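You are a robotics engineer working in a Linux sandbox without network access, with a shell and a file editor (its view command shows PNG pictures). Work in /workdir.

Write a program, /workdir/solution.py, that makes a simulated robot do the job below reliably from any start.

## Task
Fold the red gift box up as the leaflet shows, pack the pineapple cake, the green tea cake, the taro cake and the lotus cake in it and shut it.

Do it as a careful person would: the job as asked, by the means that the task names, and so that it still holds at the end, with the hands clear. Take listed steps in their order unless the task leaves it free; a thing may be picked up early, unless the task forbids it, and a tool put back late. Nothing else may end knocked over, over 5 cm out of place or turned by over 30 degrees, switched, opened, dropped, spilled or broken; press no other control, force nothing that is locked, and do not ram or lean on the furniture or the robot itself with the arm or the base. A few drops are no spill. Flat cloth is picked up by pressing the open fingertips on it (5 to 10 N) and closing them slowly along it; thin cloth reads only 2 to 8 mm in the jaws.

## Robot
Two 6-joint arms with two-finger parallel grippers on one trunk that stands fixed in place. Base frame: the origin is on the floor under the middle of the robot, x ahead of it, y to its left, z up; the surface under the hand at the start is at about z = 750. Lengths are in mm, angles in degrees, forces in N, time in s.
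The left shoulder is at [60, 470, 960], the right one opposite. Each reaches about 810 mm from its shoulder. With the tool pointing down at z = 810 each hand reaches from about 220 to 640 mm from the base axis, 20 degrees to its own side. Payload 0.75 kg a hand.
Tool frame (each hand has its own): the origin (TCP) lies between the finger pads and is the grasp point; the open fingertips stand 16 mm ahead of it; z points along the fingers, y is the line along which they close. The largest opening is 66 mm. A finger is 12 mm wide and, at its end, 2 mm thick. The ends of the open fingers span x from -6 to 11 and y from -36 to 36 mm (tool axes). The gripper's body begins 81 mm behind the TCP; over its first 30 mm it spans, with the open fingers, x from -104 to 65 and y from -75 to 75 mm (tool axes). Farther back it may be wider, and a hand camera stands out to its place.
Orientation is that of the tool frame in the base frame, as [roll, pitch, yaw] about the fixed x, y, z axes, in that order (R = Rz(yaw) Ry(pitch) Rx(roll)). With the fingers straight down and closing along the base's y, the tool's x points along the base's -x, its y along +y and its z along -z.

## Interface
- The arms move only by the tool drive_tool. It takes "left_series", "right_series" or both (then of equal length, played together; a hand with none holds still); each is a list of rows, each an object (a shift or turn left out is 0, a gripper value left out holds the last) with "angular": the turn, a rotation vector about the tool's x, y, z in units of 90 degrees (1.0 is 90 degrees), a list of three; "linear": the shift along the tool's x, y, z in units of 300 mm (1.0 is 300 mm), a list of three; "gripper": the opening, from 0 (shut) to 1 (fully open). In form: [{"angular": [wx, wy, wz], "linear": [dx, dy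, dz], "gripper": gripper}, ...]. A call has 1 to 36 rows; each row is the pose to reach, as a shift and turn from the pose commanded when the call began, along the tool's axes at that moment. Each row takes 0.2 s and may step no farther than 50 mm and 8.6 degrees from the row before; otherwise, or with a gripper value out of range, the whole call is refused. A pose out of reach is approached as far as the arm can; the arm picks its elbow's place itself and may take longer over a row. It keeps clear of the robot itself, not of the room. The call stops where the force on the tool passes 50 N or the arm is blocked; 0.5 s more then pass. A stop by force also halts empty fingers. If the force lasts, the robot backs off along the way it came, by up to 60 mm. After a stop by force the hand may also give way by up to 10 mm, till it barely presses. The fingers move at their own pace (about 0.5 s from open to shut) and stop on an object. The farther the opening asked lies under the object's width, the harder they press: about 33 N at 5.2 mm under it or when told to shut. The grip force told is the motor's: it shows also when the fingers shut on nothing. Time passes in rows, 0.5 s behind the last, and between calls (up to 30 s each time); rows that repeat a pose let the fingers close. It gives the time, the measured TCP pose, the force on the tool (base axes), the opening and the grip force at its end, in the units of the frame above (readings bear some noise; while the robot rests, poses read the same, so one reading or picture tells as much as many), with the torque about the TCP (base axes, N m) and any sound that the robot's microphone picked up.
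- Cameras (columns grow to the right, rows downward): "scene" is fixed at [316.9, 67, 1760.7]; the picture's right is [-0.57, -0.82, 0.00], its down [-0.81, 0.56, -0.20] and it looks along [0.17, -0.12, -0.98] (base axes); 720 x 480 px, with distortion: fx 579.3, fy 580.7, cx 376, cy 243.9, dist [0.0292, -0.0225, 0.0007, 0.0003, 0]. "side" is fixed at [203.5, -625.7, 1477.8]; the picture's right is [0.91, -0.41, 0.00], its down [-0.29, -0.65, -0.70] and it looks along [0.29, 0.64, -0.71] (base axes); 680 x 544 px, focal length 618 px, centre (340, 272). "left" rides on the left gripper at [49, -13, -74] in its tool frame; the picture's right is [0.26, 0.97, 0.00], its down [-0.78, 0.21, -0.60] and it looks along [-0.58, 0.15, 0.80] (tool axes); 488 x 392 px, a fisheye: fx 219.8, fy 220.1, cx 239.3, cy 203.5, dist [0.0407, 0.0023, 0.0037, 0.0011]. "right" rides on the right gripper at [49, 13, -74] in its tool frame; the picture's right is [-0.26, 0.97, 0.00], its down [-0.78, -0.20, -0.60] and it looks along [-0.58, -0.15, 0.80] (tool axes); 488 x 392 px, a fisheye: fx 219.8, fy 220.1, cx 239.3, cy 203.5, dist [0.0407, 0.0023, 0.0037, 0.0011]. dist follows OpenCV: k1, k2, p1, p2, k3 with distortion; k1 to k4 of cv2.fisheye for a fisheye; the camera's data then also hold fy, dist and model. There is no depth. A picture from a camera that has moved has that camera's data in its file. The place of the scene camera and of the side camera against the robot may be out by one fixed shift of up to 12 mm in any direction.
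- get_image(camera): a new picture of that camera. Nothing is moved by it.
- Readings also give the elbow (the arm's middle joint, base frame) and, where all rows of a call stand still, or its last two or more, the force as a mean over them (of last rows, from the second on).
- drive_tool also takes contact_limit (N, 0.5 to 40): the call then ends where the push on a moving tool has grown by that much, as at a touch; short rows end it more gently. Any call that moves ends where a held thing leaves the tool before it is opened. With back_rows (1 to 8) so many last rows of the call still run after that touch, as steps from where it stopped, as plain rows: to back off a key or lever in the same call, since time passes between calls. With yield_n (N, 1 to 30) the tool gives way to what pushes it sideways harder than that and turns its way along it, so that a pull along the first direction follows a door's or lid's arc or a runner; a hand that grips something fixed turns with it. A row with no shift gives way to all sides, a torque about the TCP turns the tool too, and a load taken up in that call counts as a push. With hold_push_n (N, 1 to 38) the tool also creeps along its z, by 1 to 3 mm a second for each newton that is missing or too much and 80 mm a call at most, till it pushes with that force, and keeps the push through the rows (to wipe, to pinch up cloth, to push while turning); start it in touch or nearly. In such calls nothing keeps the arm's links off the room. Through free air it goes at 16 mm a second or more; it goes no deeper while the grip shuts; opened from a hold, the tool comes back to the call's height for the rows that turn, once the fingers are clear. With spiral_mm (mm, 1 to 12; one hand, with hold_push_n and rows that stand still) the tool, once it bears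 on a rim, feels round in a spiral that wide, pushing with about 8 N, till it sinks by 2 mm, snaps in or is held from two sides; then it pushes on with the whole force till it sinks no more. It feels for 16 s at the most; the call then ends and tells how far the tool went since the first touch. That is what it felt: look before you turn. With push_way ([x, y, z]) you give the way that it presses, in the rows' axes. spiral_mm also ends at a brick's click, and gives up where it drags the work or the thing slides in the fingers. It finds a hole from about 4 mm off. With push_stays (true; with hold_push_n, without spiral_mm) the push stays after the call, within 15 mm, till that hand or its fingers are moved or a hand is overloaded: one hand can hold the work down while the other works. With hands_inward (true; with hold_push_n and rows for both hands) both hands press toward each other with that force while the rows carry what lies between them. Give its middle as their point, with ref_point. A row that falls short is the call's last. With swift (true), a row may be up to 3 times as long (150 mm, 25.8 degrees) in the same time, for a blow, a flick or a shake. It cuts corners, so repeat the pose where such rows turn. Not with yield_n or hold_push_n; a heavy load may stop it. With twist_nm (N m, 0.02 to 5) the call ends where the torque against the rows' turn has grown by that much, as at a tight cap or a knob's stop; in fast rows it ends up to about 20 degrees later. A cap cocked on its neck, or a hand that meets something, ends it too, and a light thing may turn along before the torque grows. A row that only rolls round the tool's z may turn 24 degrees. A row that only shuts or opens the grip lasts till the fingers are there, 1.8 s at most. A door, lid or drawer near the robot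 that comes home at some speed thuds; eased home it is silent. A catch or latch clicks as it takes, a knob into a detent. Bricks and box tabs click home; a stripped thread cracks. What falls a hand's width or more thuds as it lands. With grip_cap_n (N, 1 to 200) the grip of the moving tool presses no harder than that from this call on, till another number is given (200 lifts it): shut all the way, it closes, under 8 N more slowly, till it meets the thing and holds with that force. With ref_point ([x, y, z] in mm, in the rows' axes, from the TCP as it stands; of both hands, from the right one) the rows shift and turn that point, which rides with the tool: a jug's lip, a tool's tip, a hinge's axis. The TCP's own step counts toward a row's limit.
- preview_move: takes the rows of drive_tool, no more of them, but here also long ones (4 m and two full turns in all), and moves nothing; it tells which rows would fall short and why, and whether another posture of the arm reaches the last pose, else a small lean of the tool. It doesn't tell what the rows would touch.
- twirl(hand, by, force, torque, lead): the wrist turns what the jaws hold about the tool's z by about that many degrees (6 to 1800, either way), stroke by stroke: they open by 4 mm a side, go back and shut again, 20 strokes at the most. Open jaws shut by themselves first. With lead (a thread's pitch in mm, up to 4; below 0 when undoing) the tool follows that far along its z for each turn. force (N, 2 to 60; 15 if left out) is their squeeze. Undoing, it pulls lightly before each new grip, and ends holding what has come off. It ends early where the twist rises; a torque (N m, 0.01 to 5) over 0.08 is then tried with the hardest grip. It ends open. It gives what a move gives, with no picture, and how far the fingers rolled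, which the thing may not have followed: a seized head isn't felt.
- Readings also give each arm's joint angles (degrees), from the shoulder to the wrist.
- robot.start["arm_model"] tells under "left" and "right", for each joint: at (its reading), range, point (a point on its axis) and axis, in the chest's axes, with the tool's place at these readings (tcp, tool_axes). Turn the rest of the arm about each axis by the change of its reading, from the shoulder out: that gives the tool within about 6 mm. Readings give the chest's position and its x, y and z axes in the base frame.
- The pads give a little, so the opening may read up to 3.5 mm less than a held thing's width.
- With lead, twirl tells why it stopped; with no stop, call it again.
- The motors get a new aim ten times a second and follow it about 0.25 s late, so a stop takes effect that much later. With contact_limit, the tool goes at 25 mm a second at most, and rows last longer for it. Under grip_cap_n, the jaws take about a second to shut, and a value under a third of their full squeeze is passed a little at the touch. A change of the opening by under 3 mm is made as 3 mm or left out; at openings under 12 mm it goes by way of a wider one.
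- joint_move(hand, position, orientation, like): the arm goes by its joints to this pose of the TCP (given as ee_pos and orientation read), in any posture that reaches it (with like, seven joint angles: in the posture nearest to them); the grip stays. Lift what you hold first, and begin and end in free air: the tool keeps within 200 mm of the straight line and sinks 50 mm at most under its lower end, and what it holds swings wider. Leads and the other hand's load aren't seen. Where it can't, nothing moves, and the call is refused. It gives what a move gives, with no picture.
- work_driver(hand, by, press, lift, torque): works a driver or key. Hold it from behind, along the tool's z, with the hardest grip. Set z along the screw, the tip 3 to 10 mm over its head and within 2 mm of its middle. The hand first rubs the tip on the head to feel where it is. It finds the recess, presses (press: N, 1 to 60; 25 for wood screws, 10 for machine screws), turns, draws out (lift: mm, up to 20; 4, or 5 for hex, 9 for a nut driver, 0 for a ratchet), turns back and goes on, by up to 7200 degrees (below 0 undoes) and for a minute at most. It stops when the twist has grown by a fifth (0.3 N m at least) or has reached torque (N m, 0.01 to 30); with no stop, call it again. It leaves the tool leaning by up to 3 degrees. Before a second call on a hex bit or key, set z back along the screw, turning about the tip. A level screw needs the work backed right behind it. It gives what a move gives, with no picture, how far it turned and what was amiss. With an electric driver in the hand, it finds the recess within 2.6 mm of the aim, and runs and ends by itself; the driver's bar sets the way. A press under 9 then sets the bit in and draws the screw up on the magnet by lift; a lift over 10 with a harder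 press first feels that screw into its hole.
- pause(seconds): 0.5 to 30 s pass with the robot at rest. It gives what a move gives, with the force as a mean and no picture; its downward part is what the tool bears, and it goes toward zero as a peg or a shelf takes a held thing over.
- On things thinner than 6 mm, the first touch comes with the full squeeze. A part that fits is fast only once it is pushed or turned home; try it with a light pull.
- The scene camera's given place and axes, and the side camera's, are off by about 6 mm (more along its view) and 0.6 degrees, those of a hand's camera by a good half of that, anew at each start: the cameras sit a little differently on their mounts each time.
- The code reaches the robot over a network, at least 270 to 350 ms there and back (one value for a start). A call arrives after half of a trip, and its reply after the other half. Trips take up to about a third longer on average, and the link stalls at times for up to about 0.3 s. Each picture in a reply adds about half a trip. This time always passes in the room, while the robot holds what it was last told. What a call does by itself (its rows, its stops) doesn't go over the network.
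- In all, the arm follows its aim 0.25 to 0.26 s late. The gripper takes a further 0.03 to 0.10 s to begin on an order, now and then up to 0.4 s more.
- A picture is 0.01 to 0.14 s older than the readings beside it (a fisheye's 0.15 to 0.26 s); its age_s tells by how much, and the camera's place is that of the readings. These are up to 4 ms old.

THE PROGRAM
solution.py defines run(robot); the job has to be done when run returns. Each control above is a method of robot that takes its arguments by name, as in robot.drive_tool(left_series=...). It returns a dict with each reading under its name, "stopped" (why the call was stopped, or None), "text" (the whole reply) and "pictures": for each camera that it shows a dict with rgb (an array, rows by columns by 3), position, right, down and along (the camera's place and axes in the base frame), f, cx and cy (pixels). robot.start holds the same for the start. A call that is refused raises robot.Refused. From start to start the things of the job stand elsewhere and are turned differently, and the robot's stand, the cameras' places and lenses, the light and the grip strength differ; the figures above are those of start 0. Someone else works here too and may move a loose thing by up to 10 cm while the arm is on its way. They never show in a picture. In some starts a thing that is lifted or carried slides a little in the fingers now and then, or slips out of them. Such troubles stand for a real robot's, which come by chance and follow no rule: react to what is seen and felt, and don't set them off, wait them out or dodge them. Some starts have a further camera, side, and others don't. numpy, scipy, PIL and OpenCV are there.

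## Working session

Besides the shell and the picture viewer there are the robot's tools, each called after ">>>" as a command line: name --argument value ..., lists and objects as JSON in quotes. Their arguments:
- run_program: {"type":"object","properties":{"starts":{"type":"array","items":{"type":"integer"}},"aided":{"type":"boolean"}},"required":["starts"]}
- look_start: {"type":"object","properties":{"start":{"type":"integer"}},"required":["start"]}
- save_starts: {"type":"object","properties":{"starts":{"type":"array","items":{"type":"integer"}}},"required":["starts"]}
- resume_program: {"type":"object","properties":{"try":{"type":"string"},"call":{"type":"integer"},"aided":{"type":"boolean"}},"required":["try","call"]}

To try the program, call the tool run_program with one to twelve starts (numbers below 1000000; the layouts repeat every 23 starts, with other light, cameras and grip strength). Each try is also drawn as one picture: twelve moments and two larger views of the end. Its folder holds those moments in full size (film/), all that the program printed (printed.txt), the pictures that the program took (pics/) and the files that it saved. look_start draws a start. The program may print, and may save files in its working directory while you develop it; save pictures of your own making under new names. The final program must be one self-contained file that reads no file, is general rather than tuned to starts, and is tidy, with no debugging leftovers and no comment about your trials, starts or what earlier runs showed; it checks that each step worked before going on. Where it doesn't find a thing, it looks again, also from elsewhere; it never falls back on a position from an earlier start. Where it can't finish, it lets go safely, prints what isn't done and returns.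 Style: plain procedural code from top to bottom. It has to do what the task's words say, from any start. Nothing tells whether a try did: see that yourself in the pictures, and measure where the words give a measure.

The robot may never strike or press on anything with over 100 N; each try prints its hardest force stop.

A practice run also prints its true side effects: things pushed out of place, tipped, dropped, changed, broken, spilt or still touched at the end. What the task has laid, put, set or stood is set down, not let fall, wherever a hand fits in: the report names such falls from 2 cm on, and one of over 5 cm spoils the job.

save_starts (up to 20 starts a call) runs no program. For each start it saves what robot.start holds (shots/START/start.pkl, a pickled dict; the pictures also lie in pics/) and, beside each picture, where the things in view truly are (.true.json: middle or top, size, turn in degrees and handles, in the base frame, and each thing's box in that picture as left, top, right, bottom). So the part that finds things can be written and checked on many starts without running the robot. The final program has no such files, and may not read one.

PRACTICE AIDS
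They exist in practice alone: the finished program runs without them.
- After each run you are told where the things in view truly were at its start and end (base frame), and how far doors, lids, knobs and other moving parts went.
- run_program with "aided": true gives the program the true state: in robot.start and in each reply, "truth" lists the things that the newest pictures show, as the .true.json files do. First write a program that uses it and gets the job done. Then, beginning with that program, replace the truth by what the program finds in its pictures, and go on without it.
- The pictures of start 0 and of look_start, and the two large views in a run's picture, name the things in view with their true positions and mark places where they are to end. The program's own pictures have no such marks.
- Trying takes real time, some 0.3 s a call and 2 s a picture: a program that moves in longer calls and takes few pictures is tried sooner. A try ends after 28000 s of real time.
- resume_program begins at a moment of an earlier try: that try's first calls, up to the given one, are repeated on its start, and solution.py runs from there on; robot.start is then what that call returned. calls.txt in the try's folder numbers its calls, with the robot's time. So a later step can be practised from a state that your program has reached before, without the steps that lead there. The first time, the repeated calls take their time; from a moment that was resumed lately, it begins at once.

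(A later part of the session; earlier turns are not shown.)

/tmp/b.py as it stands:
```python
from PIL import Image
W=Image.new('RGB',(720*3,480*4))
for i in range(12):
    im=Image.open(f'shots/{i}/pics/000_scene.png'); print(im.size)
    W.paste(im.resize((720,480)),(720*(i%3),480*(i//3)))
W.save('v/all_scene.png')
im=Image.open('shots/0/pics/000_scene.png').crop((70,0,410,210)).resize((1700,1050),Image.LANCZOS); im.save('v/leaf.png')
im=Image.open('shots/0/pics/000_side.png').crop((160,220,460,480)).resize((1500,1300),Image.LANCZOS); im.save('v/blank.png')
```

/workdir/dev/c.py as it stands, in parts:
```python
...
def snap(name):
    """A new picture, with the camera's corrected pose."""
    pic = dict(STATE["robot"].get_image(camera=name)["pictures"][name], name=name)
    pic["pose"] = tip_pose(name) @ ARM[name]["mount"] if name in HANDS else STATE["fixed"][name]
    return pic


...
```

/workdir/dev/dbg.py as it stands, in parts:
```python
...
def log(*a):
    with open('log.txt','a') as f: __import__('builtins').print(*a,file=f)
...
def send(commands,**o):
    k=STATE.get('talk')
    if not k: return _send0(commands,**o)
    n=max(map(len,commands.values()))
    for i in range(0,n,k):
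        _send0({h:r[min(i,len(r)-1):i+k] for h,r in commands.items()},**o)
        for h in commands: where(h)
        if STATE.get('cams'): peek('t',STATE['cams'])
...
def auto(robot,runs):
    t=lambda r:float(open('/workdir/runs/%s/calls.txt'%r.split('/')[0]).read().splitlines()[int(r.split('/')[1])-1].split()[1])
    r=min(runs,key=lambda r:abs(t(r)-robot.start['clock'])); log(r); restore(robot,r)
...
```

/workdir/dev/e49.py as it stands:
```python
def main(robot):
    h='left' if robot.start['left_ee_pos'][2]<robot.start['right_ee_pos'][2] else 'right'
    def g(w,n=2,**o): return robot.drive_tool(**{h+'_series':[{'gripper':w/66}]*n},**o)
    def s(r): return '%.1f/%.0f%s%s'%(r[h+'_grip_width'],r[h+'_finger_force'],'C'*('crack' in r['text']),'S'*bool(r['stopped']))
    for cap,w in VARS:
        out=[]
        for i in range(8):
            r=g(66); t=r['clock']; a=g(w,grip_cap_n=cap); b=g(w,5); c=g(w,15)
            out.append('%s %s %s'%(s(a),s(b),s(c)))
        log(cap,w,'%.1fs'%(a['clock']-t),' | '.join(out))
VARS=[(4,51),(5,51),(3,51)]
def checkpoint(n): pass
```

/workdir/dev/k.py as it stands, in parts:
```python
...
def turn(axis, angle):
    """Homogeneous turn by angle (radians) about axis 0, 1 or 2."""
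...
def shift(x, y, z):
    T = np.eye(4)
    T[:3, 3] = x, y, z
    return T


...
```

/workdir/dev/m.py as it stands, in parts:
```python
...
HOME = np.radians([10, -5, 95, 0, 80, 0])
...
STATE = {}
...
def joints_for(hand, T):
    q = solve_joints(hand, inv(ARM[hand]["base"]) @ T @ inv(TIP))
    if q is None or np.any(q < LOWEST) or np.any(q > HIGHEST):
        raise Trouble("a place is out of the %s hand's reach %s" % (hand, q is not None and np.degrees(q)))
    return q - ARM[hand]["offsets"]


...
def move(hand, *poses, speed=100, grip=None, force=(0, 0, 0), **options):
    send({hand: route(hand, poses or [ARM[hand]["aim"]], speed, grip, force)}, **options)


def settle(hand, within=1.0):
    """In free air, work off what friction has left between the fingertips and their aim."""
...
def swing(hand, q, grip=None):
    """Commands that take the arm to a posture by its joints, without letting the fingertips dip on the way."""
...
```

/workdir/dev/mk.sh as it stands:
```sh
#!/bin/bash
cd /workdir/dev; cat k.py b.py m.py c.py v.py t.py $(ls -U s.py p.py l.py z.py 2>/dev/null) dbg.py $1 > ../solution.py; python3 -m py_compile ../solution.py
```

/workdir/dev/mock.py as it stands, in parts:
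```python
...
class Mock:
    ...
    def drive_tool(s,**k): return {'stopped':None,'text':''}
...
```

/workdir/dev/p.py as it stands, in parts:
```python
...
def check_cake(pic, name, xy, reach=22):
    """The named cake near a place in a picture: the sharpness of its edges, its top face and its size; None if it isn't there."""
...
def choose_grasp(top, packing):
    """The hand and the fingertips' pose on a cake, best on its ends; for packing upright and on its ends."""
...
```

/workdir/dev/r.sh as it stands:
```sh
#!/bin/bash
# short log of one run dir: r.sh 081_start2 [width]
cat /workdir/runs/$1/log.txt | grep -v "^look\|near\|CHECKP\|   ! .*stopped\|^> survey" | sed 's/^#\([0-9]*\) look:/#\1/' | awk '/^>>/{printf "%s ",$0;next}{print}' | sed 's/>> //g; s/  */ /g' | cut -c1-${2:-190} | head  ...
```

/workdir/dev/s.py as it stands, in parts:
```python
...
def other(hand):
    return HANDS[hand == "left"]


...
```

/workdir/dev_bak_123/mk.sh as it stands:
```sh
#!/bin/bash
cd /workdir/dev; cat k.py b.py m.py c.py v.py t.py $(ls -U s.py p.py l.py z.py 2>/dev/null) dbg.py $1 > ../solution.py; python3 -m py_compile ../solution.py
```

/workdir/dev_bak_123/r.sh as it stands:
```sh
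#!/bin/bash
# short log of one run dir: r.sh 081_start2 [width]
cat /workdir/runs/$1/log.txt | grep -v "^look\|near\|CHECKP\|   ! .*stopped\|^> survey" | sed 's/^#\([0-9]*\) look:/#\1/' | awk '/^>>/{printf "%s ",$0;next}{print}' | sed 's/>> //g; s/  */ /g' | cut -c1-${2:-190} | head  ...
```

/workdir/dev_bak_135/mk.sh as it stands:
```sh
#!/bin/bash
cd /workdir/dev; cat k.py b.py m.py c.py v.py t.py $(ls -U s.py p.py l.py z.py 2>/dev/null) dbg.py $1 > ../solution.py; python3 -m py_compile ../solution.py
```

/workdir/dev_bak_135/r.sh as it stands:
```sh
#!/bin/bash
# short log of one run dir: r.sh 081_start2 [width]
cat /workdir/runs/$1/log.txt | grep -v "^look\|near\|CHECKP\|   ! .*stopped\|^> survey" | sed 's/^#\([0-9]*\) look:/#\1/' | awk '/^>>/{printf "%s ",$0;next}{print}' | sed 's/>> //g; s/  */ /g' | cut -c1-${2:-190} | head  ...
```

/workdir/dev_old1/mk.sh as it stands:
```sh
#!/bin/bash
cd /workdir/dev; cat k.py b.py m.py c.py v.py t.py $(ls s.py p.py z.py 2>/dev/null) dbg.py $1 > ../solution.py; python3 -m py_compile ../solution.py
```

```bash
cd /workdir/runs; d=$(ls -d *_start1028 | tail -1); echo $d; cat $d/log.txt; cd ../dev; ./r.sh 146_start1029 | tail -32
```

```text
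149_start1028
4 51 2.3s 52.0/3 52.0/2 52.0/3 | 51.8/3 51.8/3 51.8/4 | 51.9/3 51.9/3 51.9/2 | 51.9/3 51.9/2 51.9/3 | 51.4/3 51.4/4 51.4/3 | 51.4/4 51.4/4 51.4/4 | 51.8/2 51.8/3 51.8/3 | 51.4/3 51.4/3 51.4/4
5 51 1.9s 50.5/8 51.4/0CS 51.4/0 | 51.0/0 51.0/0 51.0/0 | 51.0/0 51.0/0 51.0/0 | 51.9/0 51.9/0 51.9/0 | 51.3/0 51.3/0 51.3/0 | 51.1/0 51.1/0 51.1/0 | 51.0/0 51.0/0 51.0/0 | 51.1/0 51.1/0 51.1/0
3 51 2.1s 51.0/0 51.0/0 51.0/0 | 51.0/0 51.0/0 51.0/0 | 51.0/0 51.0/0 51.0/0 | 51.1/0 51.1/0 51.1/0 | 51.1/0 51.1/0 51.1/0 | 51.0/0 51.0/0 51.0/0 | 51.0/0 51.0/0 51.0/0 | 51.0/0 51.0/0 51.0/0
2 find_blank 44 clear_bench found (14s, 8 pics) p[494. 253.] err [-8.6 6.7] 0 g[457. 376.] err [-5.7 6.3] 0 t[ 355. -216.] err [-0.8 3.3] 0 l[ 415. -290.] err [0. 5.5] 1 
54 park taro 71 park pineapple 85 place_blank #0 | box 398 -68 746 -11 t0
91 drag_blank #1 | box 384 -37 746 -2 t0
102 raise_wall front 102 raise_lid left #2 lid=27 | box 384 -36 746 -2 t0
120 lift_front_wall right #3 front=34 lid=21 | box 382 -32 746 -1 t0
136 press_front_wall right #4 fear+=-32 fear-=-32 front=80 | box 384 -29 746 -1 t0
149 raise_wall back 149 press_back_wall left #5 back=80 bear+=-36 bear-=-36 lid=-46 | box 384 -30 746 -1 t0
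166 fold_ears left + 166 turn_box #6 bear+=-29 | box 409 -6 746 89 t0
180 work_ears left #7 bear+=86 fear+=79 | box 409 -5 746 89 t0
196 fold_ears right - 196 work_ears right #8 bear-=84 fear-=80 | box 409 -5 746 89 t0
212 fold_side left + 212 work_side left + #9 inner+=8 top+=6 | box 409 -6 746 89 t0
229 work_side left + #10 inner+=10 outer+=48 top+=16 | box 409 -6 746 89 t0
241 work_side left + w 8.5 #11 inner+=72 top+=39 | box 405 -5 746 89 t0
312 work_side left + w 8.1 #12 | box 400 -5 746 89 t0
376 work_side left + w 8.3 #13 | box 395 -6 746 89 t0
444 work_side left + w 7.9 TROUBLE stopped in row 1 (right hand): limit at 50 N ['work_side:1748', 'latch_side:1925', 'latch_side:1212', 'release:1275', 'move:380', 'send:1887', 'send:357']
#14 trouble: back=85 bear+=88 fear+=88 fear-=67 front=85 inner+=88 outer+=83 top+=47 | box 391 2 746 89 t0
#15 bear+=86 fear+=79 inner+=72 outer+=49 top+=39 | box 389 -8 746 89 t0
520 turn_box #16 outer+=48 | box 408 -4 746 89 t0
533 work_side left + w 8.3 #17 fear-=33 outer+=49 top+=37 | box 336 -3 746 76 t0
592 turn_box #18 | box 408 -7 746 90 t0
606 work_side left + TROUBLE the side wall isn't in the fingers ['work_side:1747', 'roll_side:1142']
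#19 trouble: back=80 bear+=122 bear-=78 fear+=128 front=80 inner+=102 outer+=73 top+=12 | box 386 -44 746 82 t0
#20 inner+=73 outer+=49 top+=33 | box 386 -48 746 82 t0
635 turn_box #21 bear+=86 fear+=80 | box 408 -8 746 89 t0
649 work_side left + TROUBLE the side wall isn't in the fingers ['work_side:1747', 'roll_side:1142']
#22 trouble: bear+=139 bear-=73 fear+=140 front=86 inner+=110 outer+=82 top+=2 | box 391 -37 746 82 t0
#23 bear+=83 inner+=72 top+=24 | box 391 -40 746 82 t0
TROUBLE a side wall doesn't click in ['fold_side:1764']
#24 trouble: | box 391 -40 746 82 t0
Not done: roll the left side wall in; roll the right side wa
```

```bash
cd /workdir/dev; sed -i 's/^VARS=.*/VARS=[(2,52),(2,52),(2,52),(1.5,52),(3,52),(2,51),(2,51)]/; s/out.append(.*/out.append(s(a)+" "+s(b)[4:]+" "+s(c))/' e49.py; ./mk.sh e49.py && echo built; grep -A3 "pack taro" ../runs/146_start1024/log.txt | cut -c1-120; ls ../runs/146_start1024/near*
```

```text
built
>> 402 pack taro
  near taro [ 492. -393.] err [-1.6  3.7] 0 
TROUBLE the taro cake isn't in the fingers ['pack:1483', 'pick:1437']
#16 trouble: back=90 front=89 | box 399 2 747 89 t0
--
>> 441 pack taro
  near taro [ 569. -343.] err [-1.   2.9] 1 
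look 0.78 (0s) box [401.3   1.9 746.5] 89.2 moved [-0.1  0.  -0. ] back=90 bear+=90 bear-=90 fear+=90 fear-=90 front=92 
#18 look:  | box 399 2 747 89 t0
../runs/146_start1024/near405.pkl
../runs/146_start1024/near444.pkl
../runs/146_start1024/near469.pkl
../runs/146_start1024/near498.pkl
../runs/146_start1024/near526.pkl
../runs/146_start1024/near57.pkl
../runs/146_start1024/near73.pkl
../runs/146_start1024/near89.pkl
```

>>> resume_program --try "146_start1028" --call 517

```text
start 1028: the program ran to its end; ended at 1597 s after 224 calls; force stops 0; side effects: cake pineapple broken; picture: runs/150_start1028/film.png
truly, at the start (base frame, mm): red gift box middle [389.0, 74.0, 755.0], turned -69.0 degrees; pineapple cake middle [522.0, 362.0, 764.0], turned -121.0 degrees; red gift box inside top [393.0, 75.0, 756.0], turned -69.0 degrees; green tea cake middle [572.0, 295.0, 764.0], turned 176.0 degrees; taro cake middle [611.0, -94.0, 764.0], turned 42.0 degrees; lotus cake middle [655.0, -180.0, 764.0], turned 140.0 degrees; red gift box right front ear middle [354.0, -56.0, 755.0], turned to -0.0 degrees (shut 90.0, open 0.0); red gift box right outer wall middle [430.0, -33.0, 755.0], turned to -0.0 degrees (shut 90.0, open 0.0); red gift box right wall top middle [441.0, -61.0, 755.0], turned to 0.0 degrees (shut 90.0, open 0.0); red gift box right inner wall middle [452.0, -89.0, 755.0], turned to 0.0 degrees (shut 90.0, open 0.0); red gift box front wall middle [314.0, 45.0, 755.0], turned to 0.0 degrees (shut 90.0, open 0.0); red gift box left inner wall middle [326.0, 236.0, 755.0], turned to 0.0 degrees (shut 90.0, open 0.0); red gift box left wall top middle [337.0, 209.0, 755.0], turned to 0.0 degrees (shut 90.0, open 0.0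); red gift box left outer wall middle [347.0, 181.0, 755.0], turned to -0.0 degrees (shut 90.0, open 0.0); red gift box left back ear middle [424.0, 203.0, 755.0], turned to 0.0 degrees (shut 90.0, open 0.0); red gift box left front ear middle [276.0, 146.0, 755.0], turned to -0.0 degrees (shut 90.0, open 0.0)
truly, at the end (base frame, mm): red gift box middle [400.0, 4.0, 755.0], turned 90.0 degrees; pineapple cake middle [522.0, 362.0, 764.0], turned -122.0 degrees; red gift box inside top [396.0, 4.0, 756.0], turned 90.0 degrees; green tea cake middle [340.0, 399.0, 764.0], turned 175.0 degrees; taro cake middle [419.0, -24.0, 767.0], turned 90.0 degrees; lotus cake middle [374.0, -26.0, 767.0], turned 90.0 degrees; red gift box right front ear middle [430.0, 89.0, 780.0], turned to 89.5 degrees (shut 90.0, open 0.0); red gift box right outer wall middle [400.0, 92.0, 782.0], turned to 89.5 degrees (shut 90.0, open 0.0); red gift box right wall top middle [400.0, 89.0, 808.0], turned to 93.0 degrees (shut 90.0, open 0.0); red gift box right inner wall middle [400.0, 85.0, 782.0], turned to 86.2 degrees (shut 90.0, open 0.0); red gift box right back ear middle [369.0, 89.0, 780.0], turned to 89.5 degrees (shut 90.0, open 0.0); red gift box right lid wing middle [305.0, 99.0, 844.0], turned to 1.1 degrees (shut 90.0, open 0.0); red gift box front wall middle [454.0, 4.0, 781.0], turned to 89.4 degrees (shut 90.0, open 0.0); leaflet middle [823.0, 109.0, 886.0], turned -82.0 degrees; red gift box back wall middle [346.0, 3.0, 782.0], turned to 89.4 degrees (shut 90.0, open 0.0); red gift box left lid wing middle [306.0, -93.0, 844.0], turned to 0.0 degrees (shut 90.0, open 0.0)
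truly, parts that move: red gift box right front ear turns from 90 (shut) to 0 (open) degrees: -0 at the start, -0 to 89.5 on the way, 89.5 at the end; red gift box right outer wall turns from 90 (shut) to 0 (open) degrees: -0 at the start, -0 to 89.5 on the way, 89.5 at the end; red gift box right wall top turns from 90 (shut) to 0 (open) degrees: 0 at the start, 0 to 93 on the way, 93 at the end; red gift box right inner wall turns from 90 (shut) to 0 (open) degrees: 0 at the start, 0 to 86.2 on the way, 86.2 at the end; red gift box front wall turns from 90 (shut) to 0 (open) degrees: 0 at the start, 0 to 89.4 on the way, 89.4 at the end; red gift box left inner wall turns from 90 (shut) to 0 (open) degrees: 0 at the start, 0 to 0 on the way, 0 at the end; red gift box left wall top turns from 90 (shut) to 0 (open) degrees: 0 at the start, 0 to 0 on the way, 0 at the end; red gift box left outer wall turns from 90 (shut) to 0 (open) degrees: -0 at the start, -0 to -0 on the way, -0 at the end
```

```bash
cd /workdir/runs; d=$(ls -d *_start1028 | tail -1); echo $d; cat $d/log.txt
```

```text
150_start1028
2 52 2.2s 52.0/3S /2 52.0/3 | 52.0/2S /3 52.0/3 | 51.9/2S /2 52.0/3 | 52.0/0CS /0 52.0/0 | 51.1/0 /0 51.1/0 | 51.0/0 /0 51.0/0 | 51.0/0 /0 51.0/0 | 51.0/0 /0 51.0/0
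2 52 2.1s 51.0/0 /0 51.0/0 | 51.0/0 /0 51.0/0 | 51.0/0 /0 51.0/0 | 51.0/0 /0 51.0/0 | 51.0/0 /0 51.0/0 | 51.0/0 /0 51.0/0 | 51.0/0 /0 51.0/0 | 51.0/0 /0 51.0/0
2 52 1.9s 51.1/0 /0 51.1/0 | 51.0/0 /0 51.0/0 | 51.0/0 /0 51.0/0 | 51.1/0 /0 51.1/0 | 51.0/0 /0 51.0/0 | 51.0/0 /0 51.0/0 | 51.0/0 /0 51.0/0 | 51.0/0 /0 51.0/0
1.5 52 2.1s 51.1/0 /0 51.1/0 | 51.0/0 /0 51.0/0 | 51.0/0 /0 51.0/0 | 51.0/0 /0 51.0/0 | 51.1/0 /0 51.1/0 | 51.1/0 /0 51.1/0 | 51.1/0 /0 51.1/0 | 51.0/0 /0 51.0/0
3 52 1.8s 51.1/0 /0 51.1/0 | 51.1/0 /0 51.1/0 | 51.0/0 /0 51.0/0 | 51.0/0 /0 51.0/0 | 51.1/0 /0 51.1/0 | 51.0/0 /0 51.0/0 | 51.4/0 /0 51.4/0 | 51.1/0 /0 51.1/0
2 51 1.9s 51.0/0 /0 51.0/0 | 51.0/0 /0 51.0/0 | 51.1/0 /0 51.1/0 | 51.0/0 /0 51.0/0 | 51.0/0 /0 51.0/0 | 51.0/0 /0 51.0/0 | 51.1/0 /0 51.1/0 | 51.1/0 /0 51.1/0
2 51 2.1s 51.0/0 /0 51.0/0 | 51.1/0 /0 51.1/0 | 51.0/0 /0 51.0/0 | 51.0/0 /0 51.0/0 | 51.1/0 /0 51.1/0 | 51.0/0 /0 51.0/0 | 51.0/0 /0 51.0/0 | 51.0/0 /0 51.0/0
```

```bash
cd /workdir/dev; cat > e50.py <<'E'
def main(robot):
    auto(robot,RUNS)
    for name,(cap,ws) in zip(('pineapple','green tea','taro','lotus'),VARS):
        top,size=STATE['cakes'][name]; h,grasp=choose_grasp(top,False)
        send({h: swing(h, joints_for(h, top@grasp@shift(0,0,-80)), 66), other(h): swing(other(h), HOME)}); settle(h,2)
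        fit=check_cake(snap(h),name,top[:2,3]); seen=fit[1]@turn(2,np.pi*(fit[1][:2,0]@top[:2,0]<0))
        move(h,seen@grasp@shift(0,0,-28)); settle(h); move(h,seen@grasp@shift(0,0,-4),speed=40); settle(h)
        def g(ws,**o): return robot.drive_tool(**{h+'_series':[{'gripper':w/66} for w in ws]},**o)
        def s(r): return '%.1f/%.0f%s%s'%(r[h+'_grip_width'],r[h+'_finger_force'],'C'*('crack' in r['text']),'S'*bool(r['stopped']))
        out=[]
        for i in range(40):
            r=g([66,66]); a=g(ws,grip_cap_n=cap); c=g(ws[-1:]*10)
            out.append(s(a)+('>'+s(c) if abs(a[h+'_grip_width']-c[h+'_grip_width'])>.25 or s(c)[-1] in 'CS' else ''))
            if 'C' in out[-1]: break
        log(name,abs(grasp[0,1]).round(),cap,ws,'%.1fs'%(a['clock']-r['clock']),len(out),' '.join(out))
        g([66,66]); move(h,seen@grasp@shift(0,0,-80))
RUNS=['146_start1028/395']
VARS=[(3,[60,60,57,57,54,54,50,50]),(1.5,[60,60,57,57,54,54,51,51]),(200,[60,60,57,57,54,54,51,51]),(1.5,[0,0])]
E
./mk.sh e50.py && echo built
```

```text
built
```

>>> resume_program --try "146_start1028" --call 395

```text
start 1028: the program ran to its end; ended at 1355 s after 225 calls; force stops 0; side effects: cake pineapple broken; cake taro broken; cake lotus broken; picture: runs/151_start1028/film.png
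truly, at the start (base frame, mm): red gift box middle [389.0, 74.0, 755.0], turned -69.0 degrees; pineapple cake middle [522.0, 362.0, 764.0], turned -121.0 degrees; red gift box inside top [393.0, 75.0, 756.0], turned -69.0 degrees; green tea cake middle [572.0, 295.0, 764.0], turned 176.0 degrees; taro cake middle [611.0, -94.0, 764.0], turned 42.0 degrees; lotus cake middle [655.0, -180.0, 764.0], turned 140.0 degrees; red gift box right front ear middle [354.0, -56.0, 755.0], turned to -0.0 degrees (shut 90.0, open 0.0); red gift box right outer wall middle [430.0, -33.0, 755.0], turned to -0.0 degrees (shut 90.0, open 0.0); red gift box right wall top middle [441.0, -61.0, 755.0], turned to 0.0 degrees (shut 90.0, open 0.0); red gift box right inner wall middle [452.0, -89.0, 755.0], turned to 0.0 degrees (shut 90.0, open 0.0); red gift box front wall middle [314.0, 45.0, 755.0], turned to 0.0 degrees (shut 90.0, open 0.0); red gift box left inner wall middle [326.0, 236.0, 755.0], turned to 0.0 degrees (shut 90.0, open 0.0); red gift box left wall top middle [337.0, 209.0, 755.0], turned to 0.0 degrees (shut 90.0, open 0.0); red gift box left outer wall middle [347.0, 181.0, 755.0], turned to -0.0 degrees (shut 90.0, open 0.0); red gift box left back ear middle [424.0, 203.0, 755.0], turned to 0.0 degrees (shut 90.0, open 0.0); red gift box left front ear middle [276.0, 146.0, 755.0], turned to -0.0 degrees (shut 90.0, open 0.0)
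truly, at the end (base frame, mm): red gift box middle [400.0, 4.0, 755.0], turned 90.0 degrees; pineapple cake middle [522.0, 363.0, 764.0], turned -122.0 degrees; red gift box inside top [396.0, 4.0, 756.0], turned 90.0 degrees; green tea cake middle [338.0, 400.0, 764.0], turned 176.0 degrees; taro cake middle [394.0, -342.0, 764.0], turned 73.0 degrees; lotus cake middle [656.0, -181.0, 764.0], turned 140.0 degrees; red gift box left wall top middle [400.0, -82.0, 808.0], turned to 93.4 degrees (shut 90.0, open 0.0); red gift box left outer wall middle [400.0, -85.0, 782.0], turned to 89.5 degrees (shut 90.0, open 0.0); red gift box left inner wall middle [400.0, -78.0, 782.0], turned to 85.8 degrees (shut 90.0, open 0.0); red gift box front wall middle [454.0, 4.0, 781.0], turned to 89.4 degrees (shut 90.0, open 0.0); red gift box left lid wing middle [306.0, -93.0, 844.0], turned to 0.0 degrees (shut 90.0, open 0.0); red gift box back wall middle [346.0, 3.0, 782.0], turned to 89.3 degrees (shut 90.0, open 0.0); leaflet middle [823.0, 109.0, 886.0], turned -82.0 degrees; red gift box right inner wall middle [400.0, 85.0, 782.0], turned to 86.2 degrees (shut 90.0, open 0.0); red gift box right wall top middle [400.0, 89.0, 808.0], turned to 93.0 degrees (shut 90.0, open 0.0); red gift box right outer wall middle [400.0, 92.0, 782.0], turned to 89.5 degrees (shut 90.0, open 0.0)
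truly, parts that move: red gift box right front ear turns from 90 (shut) to 0 (open) degrees: -0 at the start, -45.3 to 153.6 on the way, 89.5 at the end; red gift box right outer wall turns from 90 (shut) to 0 (open) degrees: -0 at the start, -0 to 90.6 on the way, 89.5 at the end; red gift box right wall top turns from 90 (shut) to 0 (open) degrees: 0 at the start, -8.1 to 94.9 on the way, 93 at the end; red gift box right inner wall turns from 90 (shut) to 0 (open) degrees: 0 at the start, 0 to 123.7 on the way, 86.2 at the end; red gift box front wall turns from 90 (shut) to 0 (open) degrees: 0 at the start, 0 to 152.6 on the way, 89.4 at the end; red gift box left inner wall turns from 90 (shut) to 0 (open) degrees: 0 at the start, -0.2 to 132.9 on the way, 85.8 at the end; red gift box left wall top turns from 90 (shut) to 0 (open) degrees: 0 at the start, -2.6 to 93.4 on the way, 93.4 at the end; red gift box left outer wall turns from 90 (shut) to 0 (open) degrees: -0 at the start, -0 to 90.6 on the way, 89.5 at the end
```

```bash
cd /workdir/runs; d=$(ls -d *_start1028 | tail -1); echo $d; grep -v "^   !" $d/log.txt
```

```text
151_start1028
146_start1028/395
  near pineapple [519.4 368.2]
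pineapple 1.0 3 [60, 60, 57, 57, 54, 54, 50, 50] 2.7s 13 50.9/4 50.4/2S 50.5/2 49.9/3S 50.5/1 49.8/4S 49.4/4S 50.5/1 50.1/2S 49.9/2S 50.4/1 50.1/2S 48.1/5CS>51.1/0
  near green tea [337.8 401.6]
green tea 1.0 1.5 [60, 60, 57, 57, 54, 54, 51, 51] 2.7s 40 52.4/4 53.4/1 53.4/1 53.4/2 53.4/1 53.4/1 53.4/1 53.4/1 53.4/1 53.5/1 52.6/3 52.6/3 52.5/3 52.5/4 52.5/2 53.1/1 53.4/1 53.4/1 53.4/2 53.4/1 53.4/1 53.5/1 53.5/1 53.4/1 53.4/1 53.4/1 53.4/1 53.4/1 53.5/0 53.4/2 53.4/1 53.4/2 53.4/2 53.4/2 53.4/1 53.5/1 53.4/1 53.4/1 52.8/3 52.6/3
  near taro [ 398.  -336.5]
taro 1.0 200 [60, 60, 57, 57, 54, 54, 51, 51] 3.3s 1 50.5/0CS
  near lotus [ 657.6 -173.2]
lotus 1.0 1.5 [0, 0] 3.0s 4 52.9/1 52.0/3 52.0/3 47.9/8C>42.0/4
CHECKPOINT end call 442
```

```bash
cd /workdir/dev; python3 - <<'E'
s=open('e50.py').read()
s=s.replace("c=g(ws[-1:]*10)","c=robot.drive_tool(**{h+'_series':[{'linear':[0,0,-z/300]} for z in (5,15,25,25,25,25,25,25,25,25,25,25,15,8,4,2,0)]})")
s=s.replace("            if 'C' in out[-1]: break","            if 'C' in out[-1] or c['stopped']: break")
s=s[:s.index('VARS=')]+"VARS=[(1.5,[60,60,57,57,54,54,51,51])]*4\n"
s=s.replace("range(40)","range(8 if name=='green tea' else 36)")
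open('e50.py','w').write(s)
E
./mk.sh e50.py && echo built
```

```text
built
```

>>> resume_program --try "146_start1028" --call 395

```text
start 1028: the program ran to its end; ended at 1334 s after 183 calls; force stops 0; side effects: cake pineapple broken; cake tea broken; cake taro broken; picture: runs/152_start1028/film.png
truly, at the start (base frame, mm): red gift box middle [389.0, 74.0, 755.0], turned -69.0 degrees; pineapple cake middle [522.0, 362.0, 764.0], turned -121.0 degrees; red gift box inside top [393.0, 75.0, 756.0], turned -69.0 degrees; green tea cake middle [572.0, 295.0, 764.0], turned 176.0 degrees; taro cake middle [611.0, -94.0, 764.0], turned 42.0 degrees; lotus cake middle [655.0, -180.0, 764.0], turned 140.0 degrees; red gift box right front ear middle [354.0, -56.0, 755.0], turned to -0.0 degrees (shut 90.0, open 0.0); red gift box right outer wall middle [430.0, -33.0, 755.0], turned to -0.0 degrees (shut 90.0, open 0.0); red gift box right wall top middle [441.0, -61.0, 755.0], turned to 0.0 degrees (shut 90.0, open 0.0); red gift box right inner wall middle [452.0, -89.0, 755.0], turned to 0.0 degrees (shut 90.0, open 0.0); red gift box front wall middle [314.0, 45.0, 755.0], turned to 0.0 degrees (shut 90.0, open 0.0); red gift box left inner wall middle [326.0, 236.0, 755.0], turned to 0.0 degrees (shut 90.0, open 0.0); red gift box left wall top middle [337.0, 209.0, 755.0], turned to 0.0 degrees (shut 90.0, open 0.0); red gift box left outer wall middle [347.0, 181.0, 755.0], turned to -0.0 degrees (shut 90.0, open 0.0); red gift box left back ear middle [424.0, 203.0, 755.0], turned to 0.0 degrees (shut 90.0, open 0.0); red gift box left front ear middle [276.0, 146.0, 755.0], turned to -0.0 degrees (shut 90.0, open 0.0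)
truly, at the end (base frame, mm): red gift box middle [400.0, 4.0, 755.0], turned 90.0 degrees; pineapple cake middle [523.0, 362.0, 764.0], turned -121.0 degrees; red gift box inside top [396.0, 4.0, 756.0], turned 90.0 degrees; green tea cake middle [339.0, 399.0, 764.0], turned 175.0 degrees; taro cake middle [396.0, -343.0, 764.0], turned 73.0 degrees; lotus cake middle [622.0, -196.0, 764.0], turned 149.0 degrees; red gift box left wall top middle [400.0, -82.0, 808.0], turned to 93.4 degrees (shut 90.0, open 0.0); red gift box left outer wall middle [400.0, -85.0, 782.0], turned to 89.5 degrees (shut 90.0, open 0.0); red gift box left inner wall middle [400.0, -78.0, 782.0], turned to 85.8 degrees (shut 90.0, open 0.0); red gift box front wall middle [454.0, 4.0, 781.0], turned to 89.4 degrees (shut 90.0, open 0.0); red gift box left lid wing middle [306.0, -93.0, 844.0], turned to 0.0 degrees (shut 90.0, open 0.0); red gift box back wall middle [346.0, 3.0, 782.0], turned to 89.3 degrees (shut 90.0, open 0.0); leaflet middle [823.0, 109.0, 886.0], turned -82.0 degrees; red gift box right wall top middle [400.0, 89.0, 808.0], turned to 93.0 degrees (shut 90.0, open 0.0); red gift box right inner wall middle [400.0, 85.0, 782.0], turned to 86.2 degrees (shut 90.0, open 0.0); red gift box right outer wall middle [400.0, 92.0, 782.0], turned to 89.5 degrees (shut 90.0, open 0.0)
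truly, parts that move: red gift box right front ear turns from 90 (shut) to 0 (open) degrees: -0 at the start, -0 to -0 on the way, -0 at the end; red gift box right outer wall turns from 90 (shut) to 0 (open) degrees: -0 at the start, -0 to 89.5 on the way, 89.5 at the end; red gift box right wall top turns from 90 (shut) to 0 (open) degrees: 0 at the start, 0 to 93 on the way, 93 at the end; red gift box right inner wall turns from 90 (shut) to 0 (open) degrees: 0 at the start, 0 to 86.2 on the way, 86.2 at the end; red gift box front wall turns from 90 (shut) to 0 (open) degrees: 0 at the start, 0 to 89.4 on the way, 89.4 at the end; red gift box left inner wall turns from 90 (shut) to 0 (open) degrees: 0 at the start, 0 to 85.8 on the way, 85.8 at the end; red gift box left wall top turns from 90 (shut) to 0 (open) degrees: 0 at the start, 0 to 93.4 on the way, 93.4 at the end; red gift box left outer wall turns from 90 (shut) to 0 (open) degrees: -0 at the start, -0 to 89.5 on the way, 89.5 at the end
```

```bash
cd /workdir/runs; d=$(ls -d *_start1028 | tail -1); echo $d; grep -v "^   !" $d/log.txt
```

```text
152_start1028
146_start1028/395
  near pineapple [518.8 367.4]
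pineapple 1.0 1.5 [60, 60, 57, 57, 54, 54, 51, 51] 2.8s 1 51.4/0CS
  near green tea [337.8 401.6]
green tea 1.0 1.5 [60, 60, 57, 57, 54, 54, 51, 51] 2.7s 3 53.4/1 53.4/1 51.1/0CS>51.6/1
  near taro [ 398.  -336.5]
taro 1.0 1.5 [60, 60, 57, 57, 54, 54, 51, 51] 3.5s 4 52.6/2 52.9/2 52.5/2 51.4/0CS>51.8/1
  near lotus [ 657. -174.]
lotus 1.0 1.5 [60, 60, 57, 57, 54, 54, 51, 51] 2.5s 36 51.6/2 50.7/0 49.8/0 51.9/0 49.0/0 49.0/0 50.2/0 49.0/0>51.9/0 49.0/0>52.0/0 50.1/0 49.0/0 49.0/0>52.0/0 49.0/0>52.0/0 50.1/0 49.9/0 49.9/0 49.0/0>52.0/0 49.9/0 50.1/0 49.9/0 49.9/0 49.9/0 49.0/0 49.9/0 49.9/0 49.9/0 49.0/0 49.9/0 49.9/0 49.9/0 49.2/0 49.9/0 49.0/0>52.0/0 49.9/0 49.2/0 50.2/0
CHECKPOINT end call 442
```

```bash
cd /workdir/dev; cat > e51.py <<'E'
def main(robot):
    r=robot.preview_move(right_series=[{'linear':[0,0,0.001]}]); log(list(r),r['text'][:200])
    def sample():
        r=robot.preview_move(right_series=[{'linear':[0,0,0.001]}])
        return r if 'right_grip_width' in r else robot.get_image(camera='right')
    if 'right_grip_width' not in r: sample=lambda: robot.get_image(camera='right')
    k=[1]
    def g(h,ws,**o):
        k[0]*=-1
        return robot.drive_tool(**{h+'_series':[{'gripper':w/66,'linear':[0,0,k[0]*0.002*(i+1)/len(ws)]} for i,w in enumerate(ws)]},**o)
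    def trial(h,start,ws,cap,n=4):
        g(h,[66]*5,grip_cap_n=200); r=g(h,[start]*6); t=r['clock']
        rs=[g(h,ws,grip_cap_n=cap)]+[sample() for _ in range(n)]
        log(h[0],r[h+'_grip_width'],ws,cap,' '.join('%.1f:%.1f/%.0f%s%s'%(r['clock']-t,r[h+'_grip_width'],r[h+'_finger_force'],'C'*('crack' in r['text']),'S'*bool(r['stopped'])) for r in rs))
    for a in [(66,[0],1.5,8),(66,[51],1.5),(66,[51],200),(60,[51],1.5),(57,[51],1.5),(54,[51],1.5),(54,[51],200),(55,[51],1.5),(55,[52],1.5),(55,[52],200),(56,[51.5],1.5),(54,[52.5],200),(54,[53],200),(54,[53.6],200),(55,[0],1.5)]: trial('right',*a)
    for a in [(66,[50],1.5,5)]*3+[(66,[0],1.5,7)]*3: trial('left',*a)
def checkpoint(n): pass
E
./mk.sh e51.py && echo built
```

```text
built
```

>>> resume_program --try "146_start1028" --call 517

```text
start 1028: the program ran to its end; ended at 1092 s after 12 calls; force stops 0; side effects: none; picture: runs/153_start1028/film.png
truly, at the start (base frame, mm): red gift box middle [389.0, 74.0, 755.0], turned -69.0 degrees; pineapple cake middle [522.0, 362.0, 764.0], turned -121.0 degrees; red gift box inside top [393.0, 75.0, 756.0], turned -69.0 degrees; green tea cake middle [572.0, 295.0, 764.0], turned 176.0 degrees; taro cake middle [611.0, -94.0, 764.0], turned 42.0 degrees; lotus cake middle [655.0, -180.0, 764.0], turned 140.0 degrees; red gift box right front ear middle [354.0, -56.0, 755.0], turned to -0.0 degrees (shut 90.0, open 0.0); red gift box right outer wall middle [430.0, -33.0, 755.0], turned to -0.0 degrees (shut 90.0, open 0.0); red gift box right wall top middle [441.0, -61.0, 755.0], turned to 0.0 degrees (shut 90.0, open 0.0); red gift box right inner wall middle [452.0, -89.0, 755.0], turned to 0.0 degrees (shut 90.0,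 open 0.0); red gift box front wall middle [314.0, 45.0, 755.0], turned to 0.0 degrees (shut 90.0, open 0.0); red gift box left inner wall middle [326.0, 236.0, 755.0], turned to 0.0 degrees (shut 90.0, open 0.0); red gift box left wall top middle [337.0, 209.0, 755.0], turned to 0.0 degrees (shut 90.0, open 0.0); red gift box left outer wall middle [347.0, 181.0, 755.0], turned to -0.0 degrees (shut 90.0, open 0.0); red gift box left back ear middle [424.0, 203.0, 755.0], turned to 0.0 degrees (shut 90.0, open 0.0); red gift box left front ear middle [276.0, 146.0, 755.0], turned to -0.0 degrees (shut 90.0, open 0.0)
truly, at the end (base frame, mm): red gift box middle [400.0, 4.0, 755.0], turned 90.0 degrees; pineapple cake middle [522.0, 362.0, 764.0], turned -121.0 degrees; red gift box inside top [396.0, 4.0, 756.0], turned 90.0 degrees; green tea cake middle [340.0, 399.0, 764.0], turned 175.0 degrees; taro cake middle [419.0, -24.0, 767.0], turned 90.0 degrees; lotus cake middle [374.0, -26.0, 767.0], turned 90.0 degrees; red gift box right front ear middle [430.0, 89.0, 780.0], turned to 89.5 degrees (shut 90.0, open 0.0); red gift box right outer wall middle [400.0, 92.0, 782.0], turned to 89.5 degrees (shut 90.0, open 0.0); red gift box right wall top middle [400.0, 89.0, 808.0], turned to 93.0 degrees (shut 90.0, open 0.0); red gift box right inner wall middle [400.0, 85.0, 782.0], turned to 86.2 degrees (shut 90.0, open 0.0); red gift box right back ear middle [369.0, 89.0, 780.0], turned to 89.5 degrees (shut 90.0, open 0.0); red gift box right lid wing middle [305.0, 99.0, 844.0], turned to 1.1 degrees (shut 90.0, open 0.0); red gift box front wall middle [454.0, 4.0, 781.0], turned to 89.4 degrees (shut 90.0, open 0.0); leaflet middle [823.0, 109.0, 886.0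], turned -82.0 degrees; red gift box back wall middle [346.0, 3.0, 782.0], turned to 89.4 degrees (shut 90.0, open 0.0); red gift box left lid wing middle [306.0, -93.0, 844.0], turned to 0.0 degrees (shut 90.0, open 0.0)
truly, parts that move: red gift box right front ear turns from 90 (shut) to 0 (open) degrees: -0 at the start, -0 to 89.5 on the way, 89.5 at the end; red gift box right outer wall turns from 90 (shut) to 0 (open) degrees: -0 at the start, -0 to 89.5 on the way, 89.5 at the end; red gift box right wall top turns from 90 (shut) to 0 (open) degrees: 0 at the start, 0 to 93 on the way, 93 at the end; red gift box right inner wall turns from 90 (shut) to 0 (open) degrees: 0 at the start, 0 to 86.2 on the way, 86.2 at the end; red gift box front wall turns from 90 (shut) to 0 (open) degrees: 0 at the start, 0 to 89.4 on the way, 89.4 at the end; red gift box left inner wall turns from 90 (shut) to 0 (open) degrees: 0 at the start, 0 to 0 on the way, 0 at the end; red gift box left wall top turns from 90 (shut) to 0 (open) degrees: 0 at the start, 0 to 0 on the way, 0 at the end; red gift box left outer wall turns from 90 (shut) to 0 (open) degrees: -0 at the start, -0 to -0 on the way, -0 at the end
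EXC
```

```bash
cd /workdir/runs; d=$(ls -d *_start1028 | tail -1); echo $d; grep -v "^   !" $d/log.txt
```

```text
153_start1028
['stopped', 'text', 'every row is in reach', 'pictures'] every row is in reach
h[0],r[h+'_grip_width'],ws,cap,' '.join('%.1f:%.1f/%.0f%s%s'%(r['clock']-t,r[h+'_grip_width'],r[h+'_finger_force'],'C'*('crack' in r['text']),'S'*bool(r['stopped'])) for r in rs))
                                       ~~~~~~~~^^^^^^^^^^^^^^^^^^^^^^^^^^^^^^^^^^^^^^^^^^^^^^^^^^^^^^^^^^^^^^^^^^^^^^^^^^^^^^^^^^^^^^^^^^^^^^^^^^^^^^^^^^^^^^^^^^^^^^^^^^^^^^^^^^^^^^^^^^^
  File "solution.py", line 1952, in <genexpr>
    log(h[0],r[h+'_grip_width'],ws,cap,' '.join('%.1f:%.1f/%.0f%s%s'%(r['clock']-t,r[h+'_grip_width'],r[h+'_finger_force'],'C'*('crack' in r['text']),'S'*bool(r['stopped'])) for r in rs))
                                                                      ~^^^^^^^^^
KeyError: 'clock'
```

```bash
cd /workdir/dev; cat > e51.py <<'E'
def main(robot):
    k={'left':1,'right':1}
    def g(h,ws,**o):
        k[h]*=-1
        return robot.drive_tool(**{h+'_series':[{'gripper':w/66,'linear':[0,0,k[h]*0.002*(i+1)/len(ws)]} for i,w in enumerate(ws)]},**o)
    def trial(h,start,w,cap,ns=(1,2,3,4,5,7,10)):
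        rs=[]; ss=[]
        for n in ns:
            r=g(h,[66]*5,grip_cap_n=200)
            if start<66: r=g(h,[start]*6)
            ss.append(round(r[h+'_grip_width'])); t=r['clock']; r=g(h,[w]*n,grip_cap_n=cap)
            rs.append('%.1f:%.1f%s%s%s'%(r['clock']-t,r[h+'_grip_width'],'/%.0f'%r[h+'_finger_force'] if r[h+'_finger_force']>.7 else '','C'*('crack' in r['text']),'S'*bool(r['stopped'])))
        log(h[0],set(ss),w,cap,' '.join(rs))
    for a in [(66,0,1.5),(66,51,1.5),(66,51,200),(60,51,1.5),(57,51,1.5),(54,51,1.5),(54,51,200),(55,51,1.5),(55,52,1.5),(55,52,200),(56,51.5,1.5),(54,52.5,200),(54,53,200),(54,53.6,200),(55,0,1.5)]: trial('right',*a)
    for a in [(66,50,1.5),(66,0,1.5)]: trial('left',*a)
def checkpoint(n): pass
E
./mk.sh e51.py && echo built
```

```text
built
```

>>> resume_program --try "146_start1028" --call 517

```text
start 1028: the program ran to its end; ended at 1813 s after 322 calls; force stops 0; side effects: cake pineapple broken; cake pineapple is still touched; picture: runs/154_start1028/film.png
truly, at the start (base frame, mm): red gift box middle [389.0, 74.0, 755.0], turned -69.0 degrees; pineapple cake middle [522.0, 362.0, 764.0], turned -121.0 degrees; red gift box inside top [393.0, 75.0, 756.0], turned -69.0 degrees; green tea cake middle [572.0, 295.0, 764.0], turned 176.0 degrees; taro cake middle [611.0, -94.0, 764.0], turned 42.0 degrees; lotus cake middle [655.0, -180.0, 764.0], turned 140.0 degrees; red gift box right front ear middle [354.0, -56.0, 755.0], turned to -0.0 degrees (shut 90.0, open 0.0); red gift box right outer wall middle [430.0, -33.0, 755.0], turned to -0.0 degrees (shut 90.0, open 0.0); red gift box right wall top middle [441.0, -61.0, 755.0], turned to 0.0 degrees (shut 90.0, open 0.0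); red gift box right inner wall middle [452.0, -89.0, 755.0], turned to 0.0 degrees (shut 90.0, open 0.0); red gift box front wall middle [314.0, 45.0, 755.0], turned to 0.0 degrees (shut 90.0, open 0.0); red gift box left inner wall middle [326.0, 236.0, 755.0], turned to 0.0 degrees (shut 90.0, open 0.0); red gift box left wall top middle [337.0, 209.0, 755.0], turned to 0.0 degrees (shut 90.0, open 0.0); red gift box left outer wall middle [347.0, 181.0, 755.0], turned to -0.0 degrees (shut 90.0, open 0.0); red gift box left back ear middle [424.0, 203.0, 755.0], turned to 0.0 degrees (shut 90.0, open 0.0); red gift box left front ear middle [276.0, 146.0, 755.0], turned to -0.0 degrees (shut 90.0, open 0.0)
truly, at the end (base frame, mm): red gift box middle [400.0, 4.0, 755.0], turned 90.0 degrees; pineapple cake middle [524.0, 359.0, 765.0], turned -122.0 degrees; red gift box inside top [396.0, 4.0, 756.0], turned 90.0 degrees; green tea cake middle [340.0, 399.0, 764.0], turned 175.0 degrees; taro cake middle [419.0, -24.0, 767.0], turned 90.0 degrees; lotus cake middle [374.0, -26.0, 767.0], turned 90.0 degrees; red gift box right front ear middle [430.0, 89.0, 780.0], turned to 89.5 degrees (shut 90.0, open 0.0); red gift box right outer wall middle [400.0, 92.0, 782.0], turned to 89.5 degrees (shut 90.0, open 0.0); red gift box right wall top middle [400.0, 89.0, 808.0], turned to 93.0 degrees (shut 90.0, open 0.0); red gift box right inner wall middle [400.0, 85.0, 782.0], turned to 86.2 degrees (shut 90.0, open 0.0); red gift box right lid wing middle [305.0, 99.0, 844.0], turned to 1.1 degrees (shut 90.0, open 0.0); red gift box front wall middle [454.0, 4.0, 781.0], turned to 89.4 degrees (shut 90.0, open 0.0); leaflet middle [823.0, 109.0, 886.0], turned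 -82.0 degrees; red gift box back wall middle [346.0, 3.0, 782.0], turned to 89.4 degrees (shut 90.0, open 0.0); red gift box left lid wing middle [306.0, -93.0, 844.0], turned to 0.0 degrees (shut 90.0, open 0.0); red gift box left wall top middle [400.0, -82.0, 808.0], turned to 93.4 degrees (shut 90.0, open 0.0)
truly, parts that move: red gift box right front ear turns from 90 (shut) to 0 (open) degrees: -0 at the start, -0 to 89.5 on the way, 89.5 at the end; red gift box right outer wall turns from 90 (shut) to 0 (open) degrees: -0 at the start, -0 to 89.5 on the way, 89.5 at the end; red gift box right wall top turns from 90 (shut) to 0 (open) degrees: 0 at the start, 0 to 93 on the way, 93 at the end; red gift box right inner wall turns from 90 (shut) to 0 (open) degrees: 0 at the start, 0 to 86.2 on the way, 86.2 at the end; red gift box front wall turns from 90 (shut) to 0 (open) degrees: 0 at the start, 0 to 89.4 on the way, 89.4 at the end; red gift box left inner wall turns from 90 (shut) to 0 (open) degrees: 0 at the start, 0 to 0 on the way, 0 at the end; red gift box left wall top turns from 90 (shut) to 0 (open) degrees: 0 at the start, 0 to 93.4 on the way, 93.4 at the end; red gift box left outer wall turns from 90 (shut) to 0 (open) degrees: -0 at the start, -0 to -0 on the way, -0 at the end
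```

```bash
cd /workdir/runs; d=$(ls -d *_start1028 | tail -1); echo $d; grep -v "^   !" $d/log.txt
```

```text
154_start1028
r {66} 0 1.5 5.1:0.0/10 5.1:0.0 5.3:0.1 5.7:0.1 5.8:0.0 6.3:0.1 7.1:0.3
r {66} 51 1.5 1.9:50.5 2.0:49.6 2.3:49.6 2.3:50.9 2.6:50.9 2.9:51.0 3.5:51.1
r {66} 51 200 1.3:51.0 1.4:51.0 1.7:51.0 1.7:51.0 2.2:51.0 2.5:51.0 2.8:51.0
r {60} 51 1.5 1.5:51.0 1.5:51.1 1.9:49.9 2.1:49.9 2.3:51.0 2.7:49.9 3.3:51.1
r {57} 51 1.5 1.0:49.9 1.5:51.0 1.5:51.0 1.7:49.9 2.1:51.1 2.4:49.9 3.0:51.0
r {54} 51 1.5 1.1:51.0 1.2:51.0 1.6:49.9 1.7:49.9 2.0:51.0 2.2:49.9 2.9:51.0
r {54} 51 200 1.6:51.0 1.3:51.0 1.5:51.0 1.7:51.0 1.9:51.0 2.3:51.0 2.9:51.0
r {55} 51 1.5 1.6:52.0 1.2:49.0 2.0:49.0 2.2:49.0 2.3:52.0 2.3:51.0 3.4:52.0
r {55} 52 1.5 1.0:52.0 1.3:51.0 1.5:52.0 1.7:52.0 1.9:52.0 2.3:52.0 2.8:52.0
r {55} 52 200 1.6:52.0 1.3:52.0 1.4:52.0 1.7:52.0 1.9:52.0 2.2:52.0 2.9:52.0
r {56} 51.5 1.5 1.3:52.0 1.4:52.0 1.6:52.0 1.9:49.9 2.1:49.9 2.3:49.9 2.9:49.9
r {54} 52.5 200 1.1:54.0 1.3:54.0 1.5:54.0 1.7:54.0 1.9:54.0 2.3:54.0 2.9:54.0
r {54} 53 200 1.0:54.0 1.3:54.0 1.5:54.0 1.7:54.0 1.9:54.0 2.3:54.0 2.9:54.0
r {54} 53.6 200 1.1:54.0 1.2:54.0 1.4:54.0 1.7:54.0 1.8:54.0 2.3:54.0 2.9:54.0
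r {55} 0 1.5 4.3:0.1 4.5:0.0/18 4.8:0.0/19 4.9:0.0/18 5.0:0.1 6.0:0.0/19 6.0:0.0
l {66} 50 1.5 2.1:51.9/2 2.3:51.9/3 2.3:52.0/3 2.7:50.2/2S 2.3:47.4/5CS 3.7:48.0 4.1:51.0
l {66} 0 1.5 2.5:43.6/8 2.8:42.9/3 3.0:42.9/3 3.7:42.0/4 3.3:42.8/2 4.0:42.0/3 4.5:42.6/2
```

```bash
cd /workdir/dev; python3 - <<'E'
s=open('e50.py').read()
s=s[:s.index('VARS=')]+"VARS=[(200,[62,62,59,59,56,56,56,53,53,53]),(200,[61,61,58,58,55,55,55,52,53.4,53.4,53.4]),(200,[60,60,57,57,54,54,54,51,52.4,52.4,52.4]),(200,[61,61,58,58,55,55,55,52,52,52])]\n"
s=s.replace("range(8 if name=='green tea' else 36)","range(30)").replace("(5,15,25,25,25,25,25,25,25,25,25,25,15,8,4,2,0)]","((5,15,25,25,25,25,25,25,15,8,4,2,0) if i>24 else [0]*5)]")
s=s.replace("if 'C' in out[-1] or c['stopped']: break","if 'C' in out[-1]: break")
open('e50.py','w').write(s)
E
./mk.sh e50.py && echo built
```

```text
built
```

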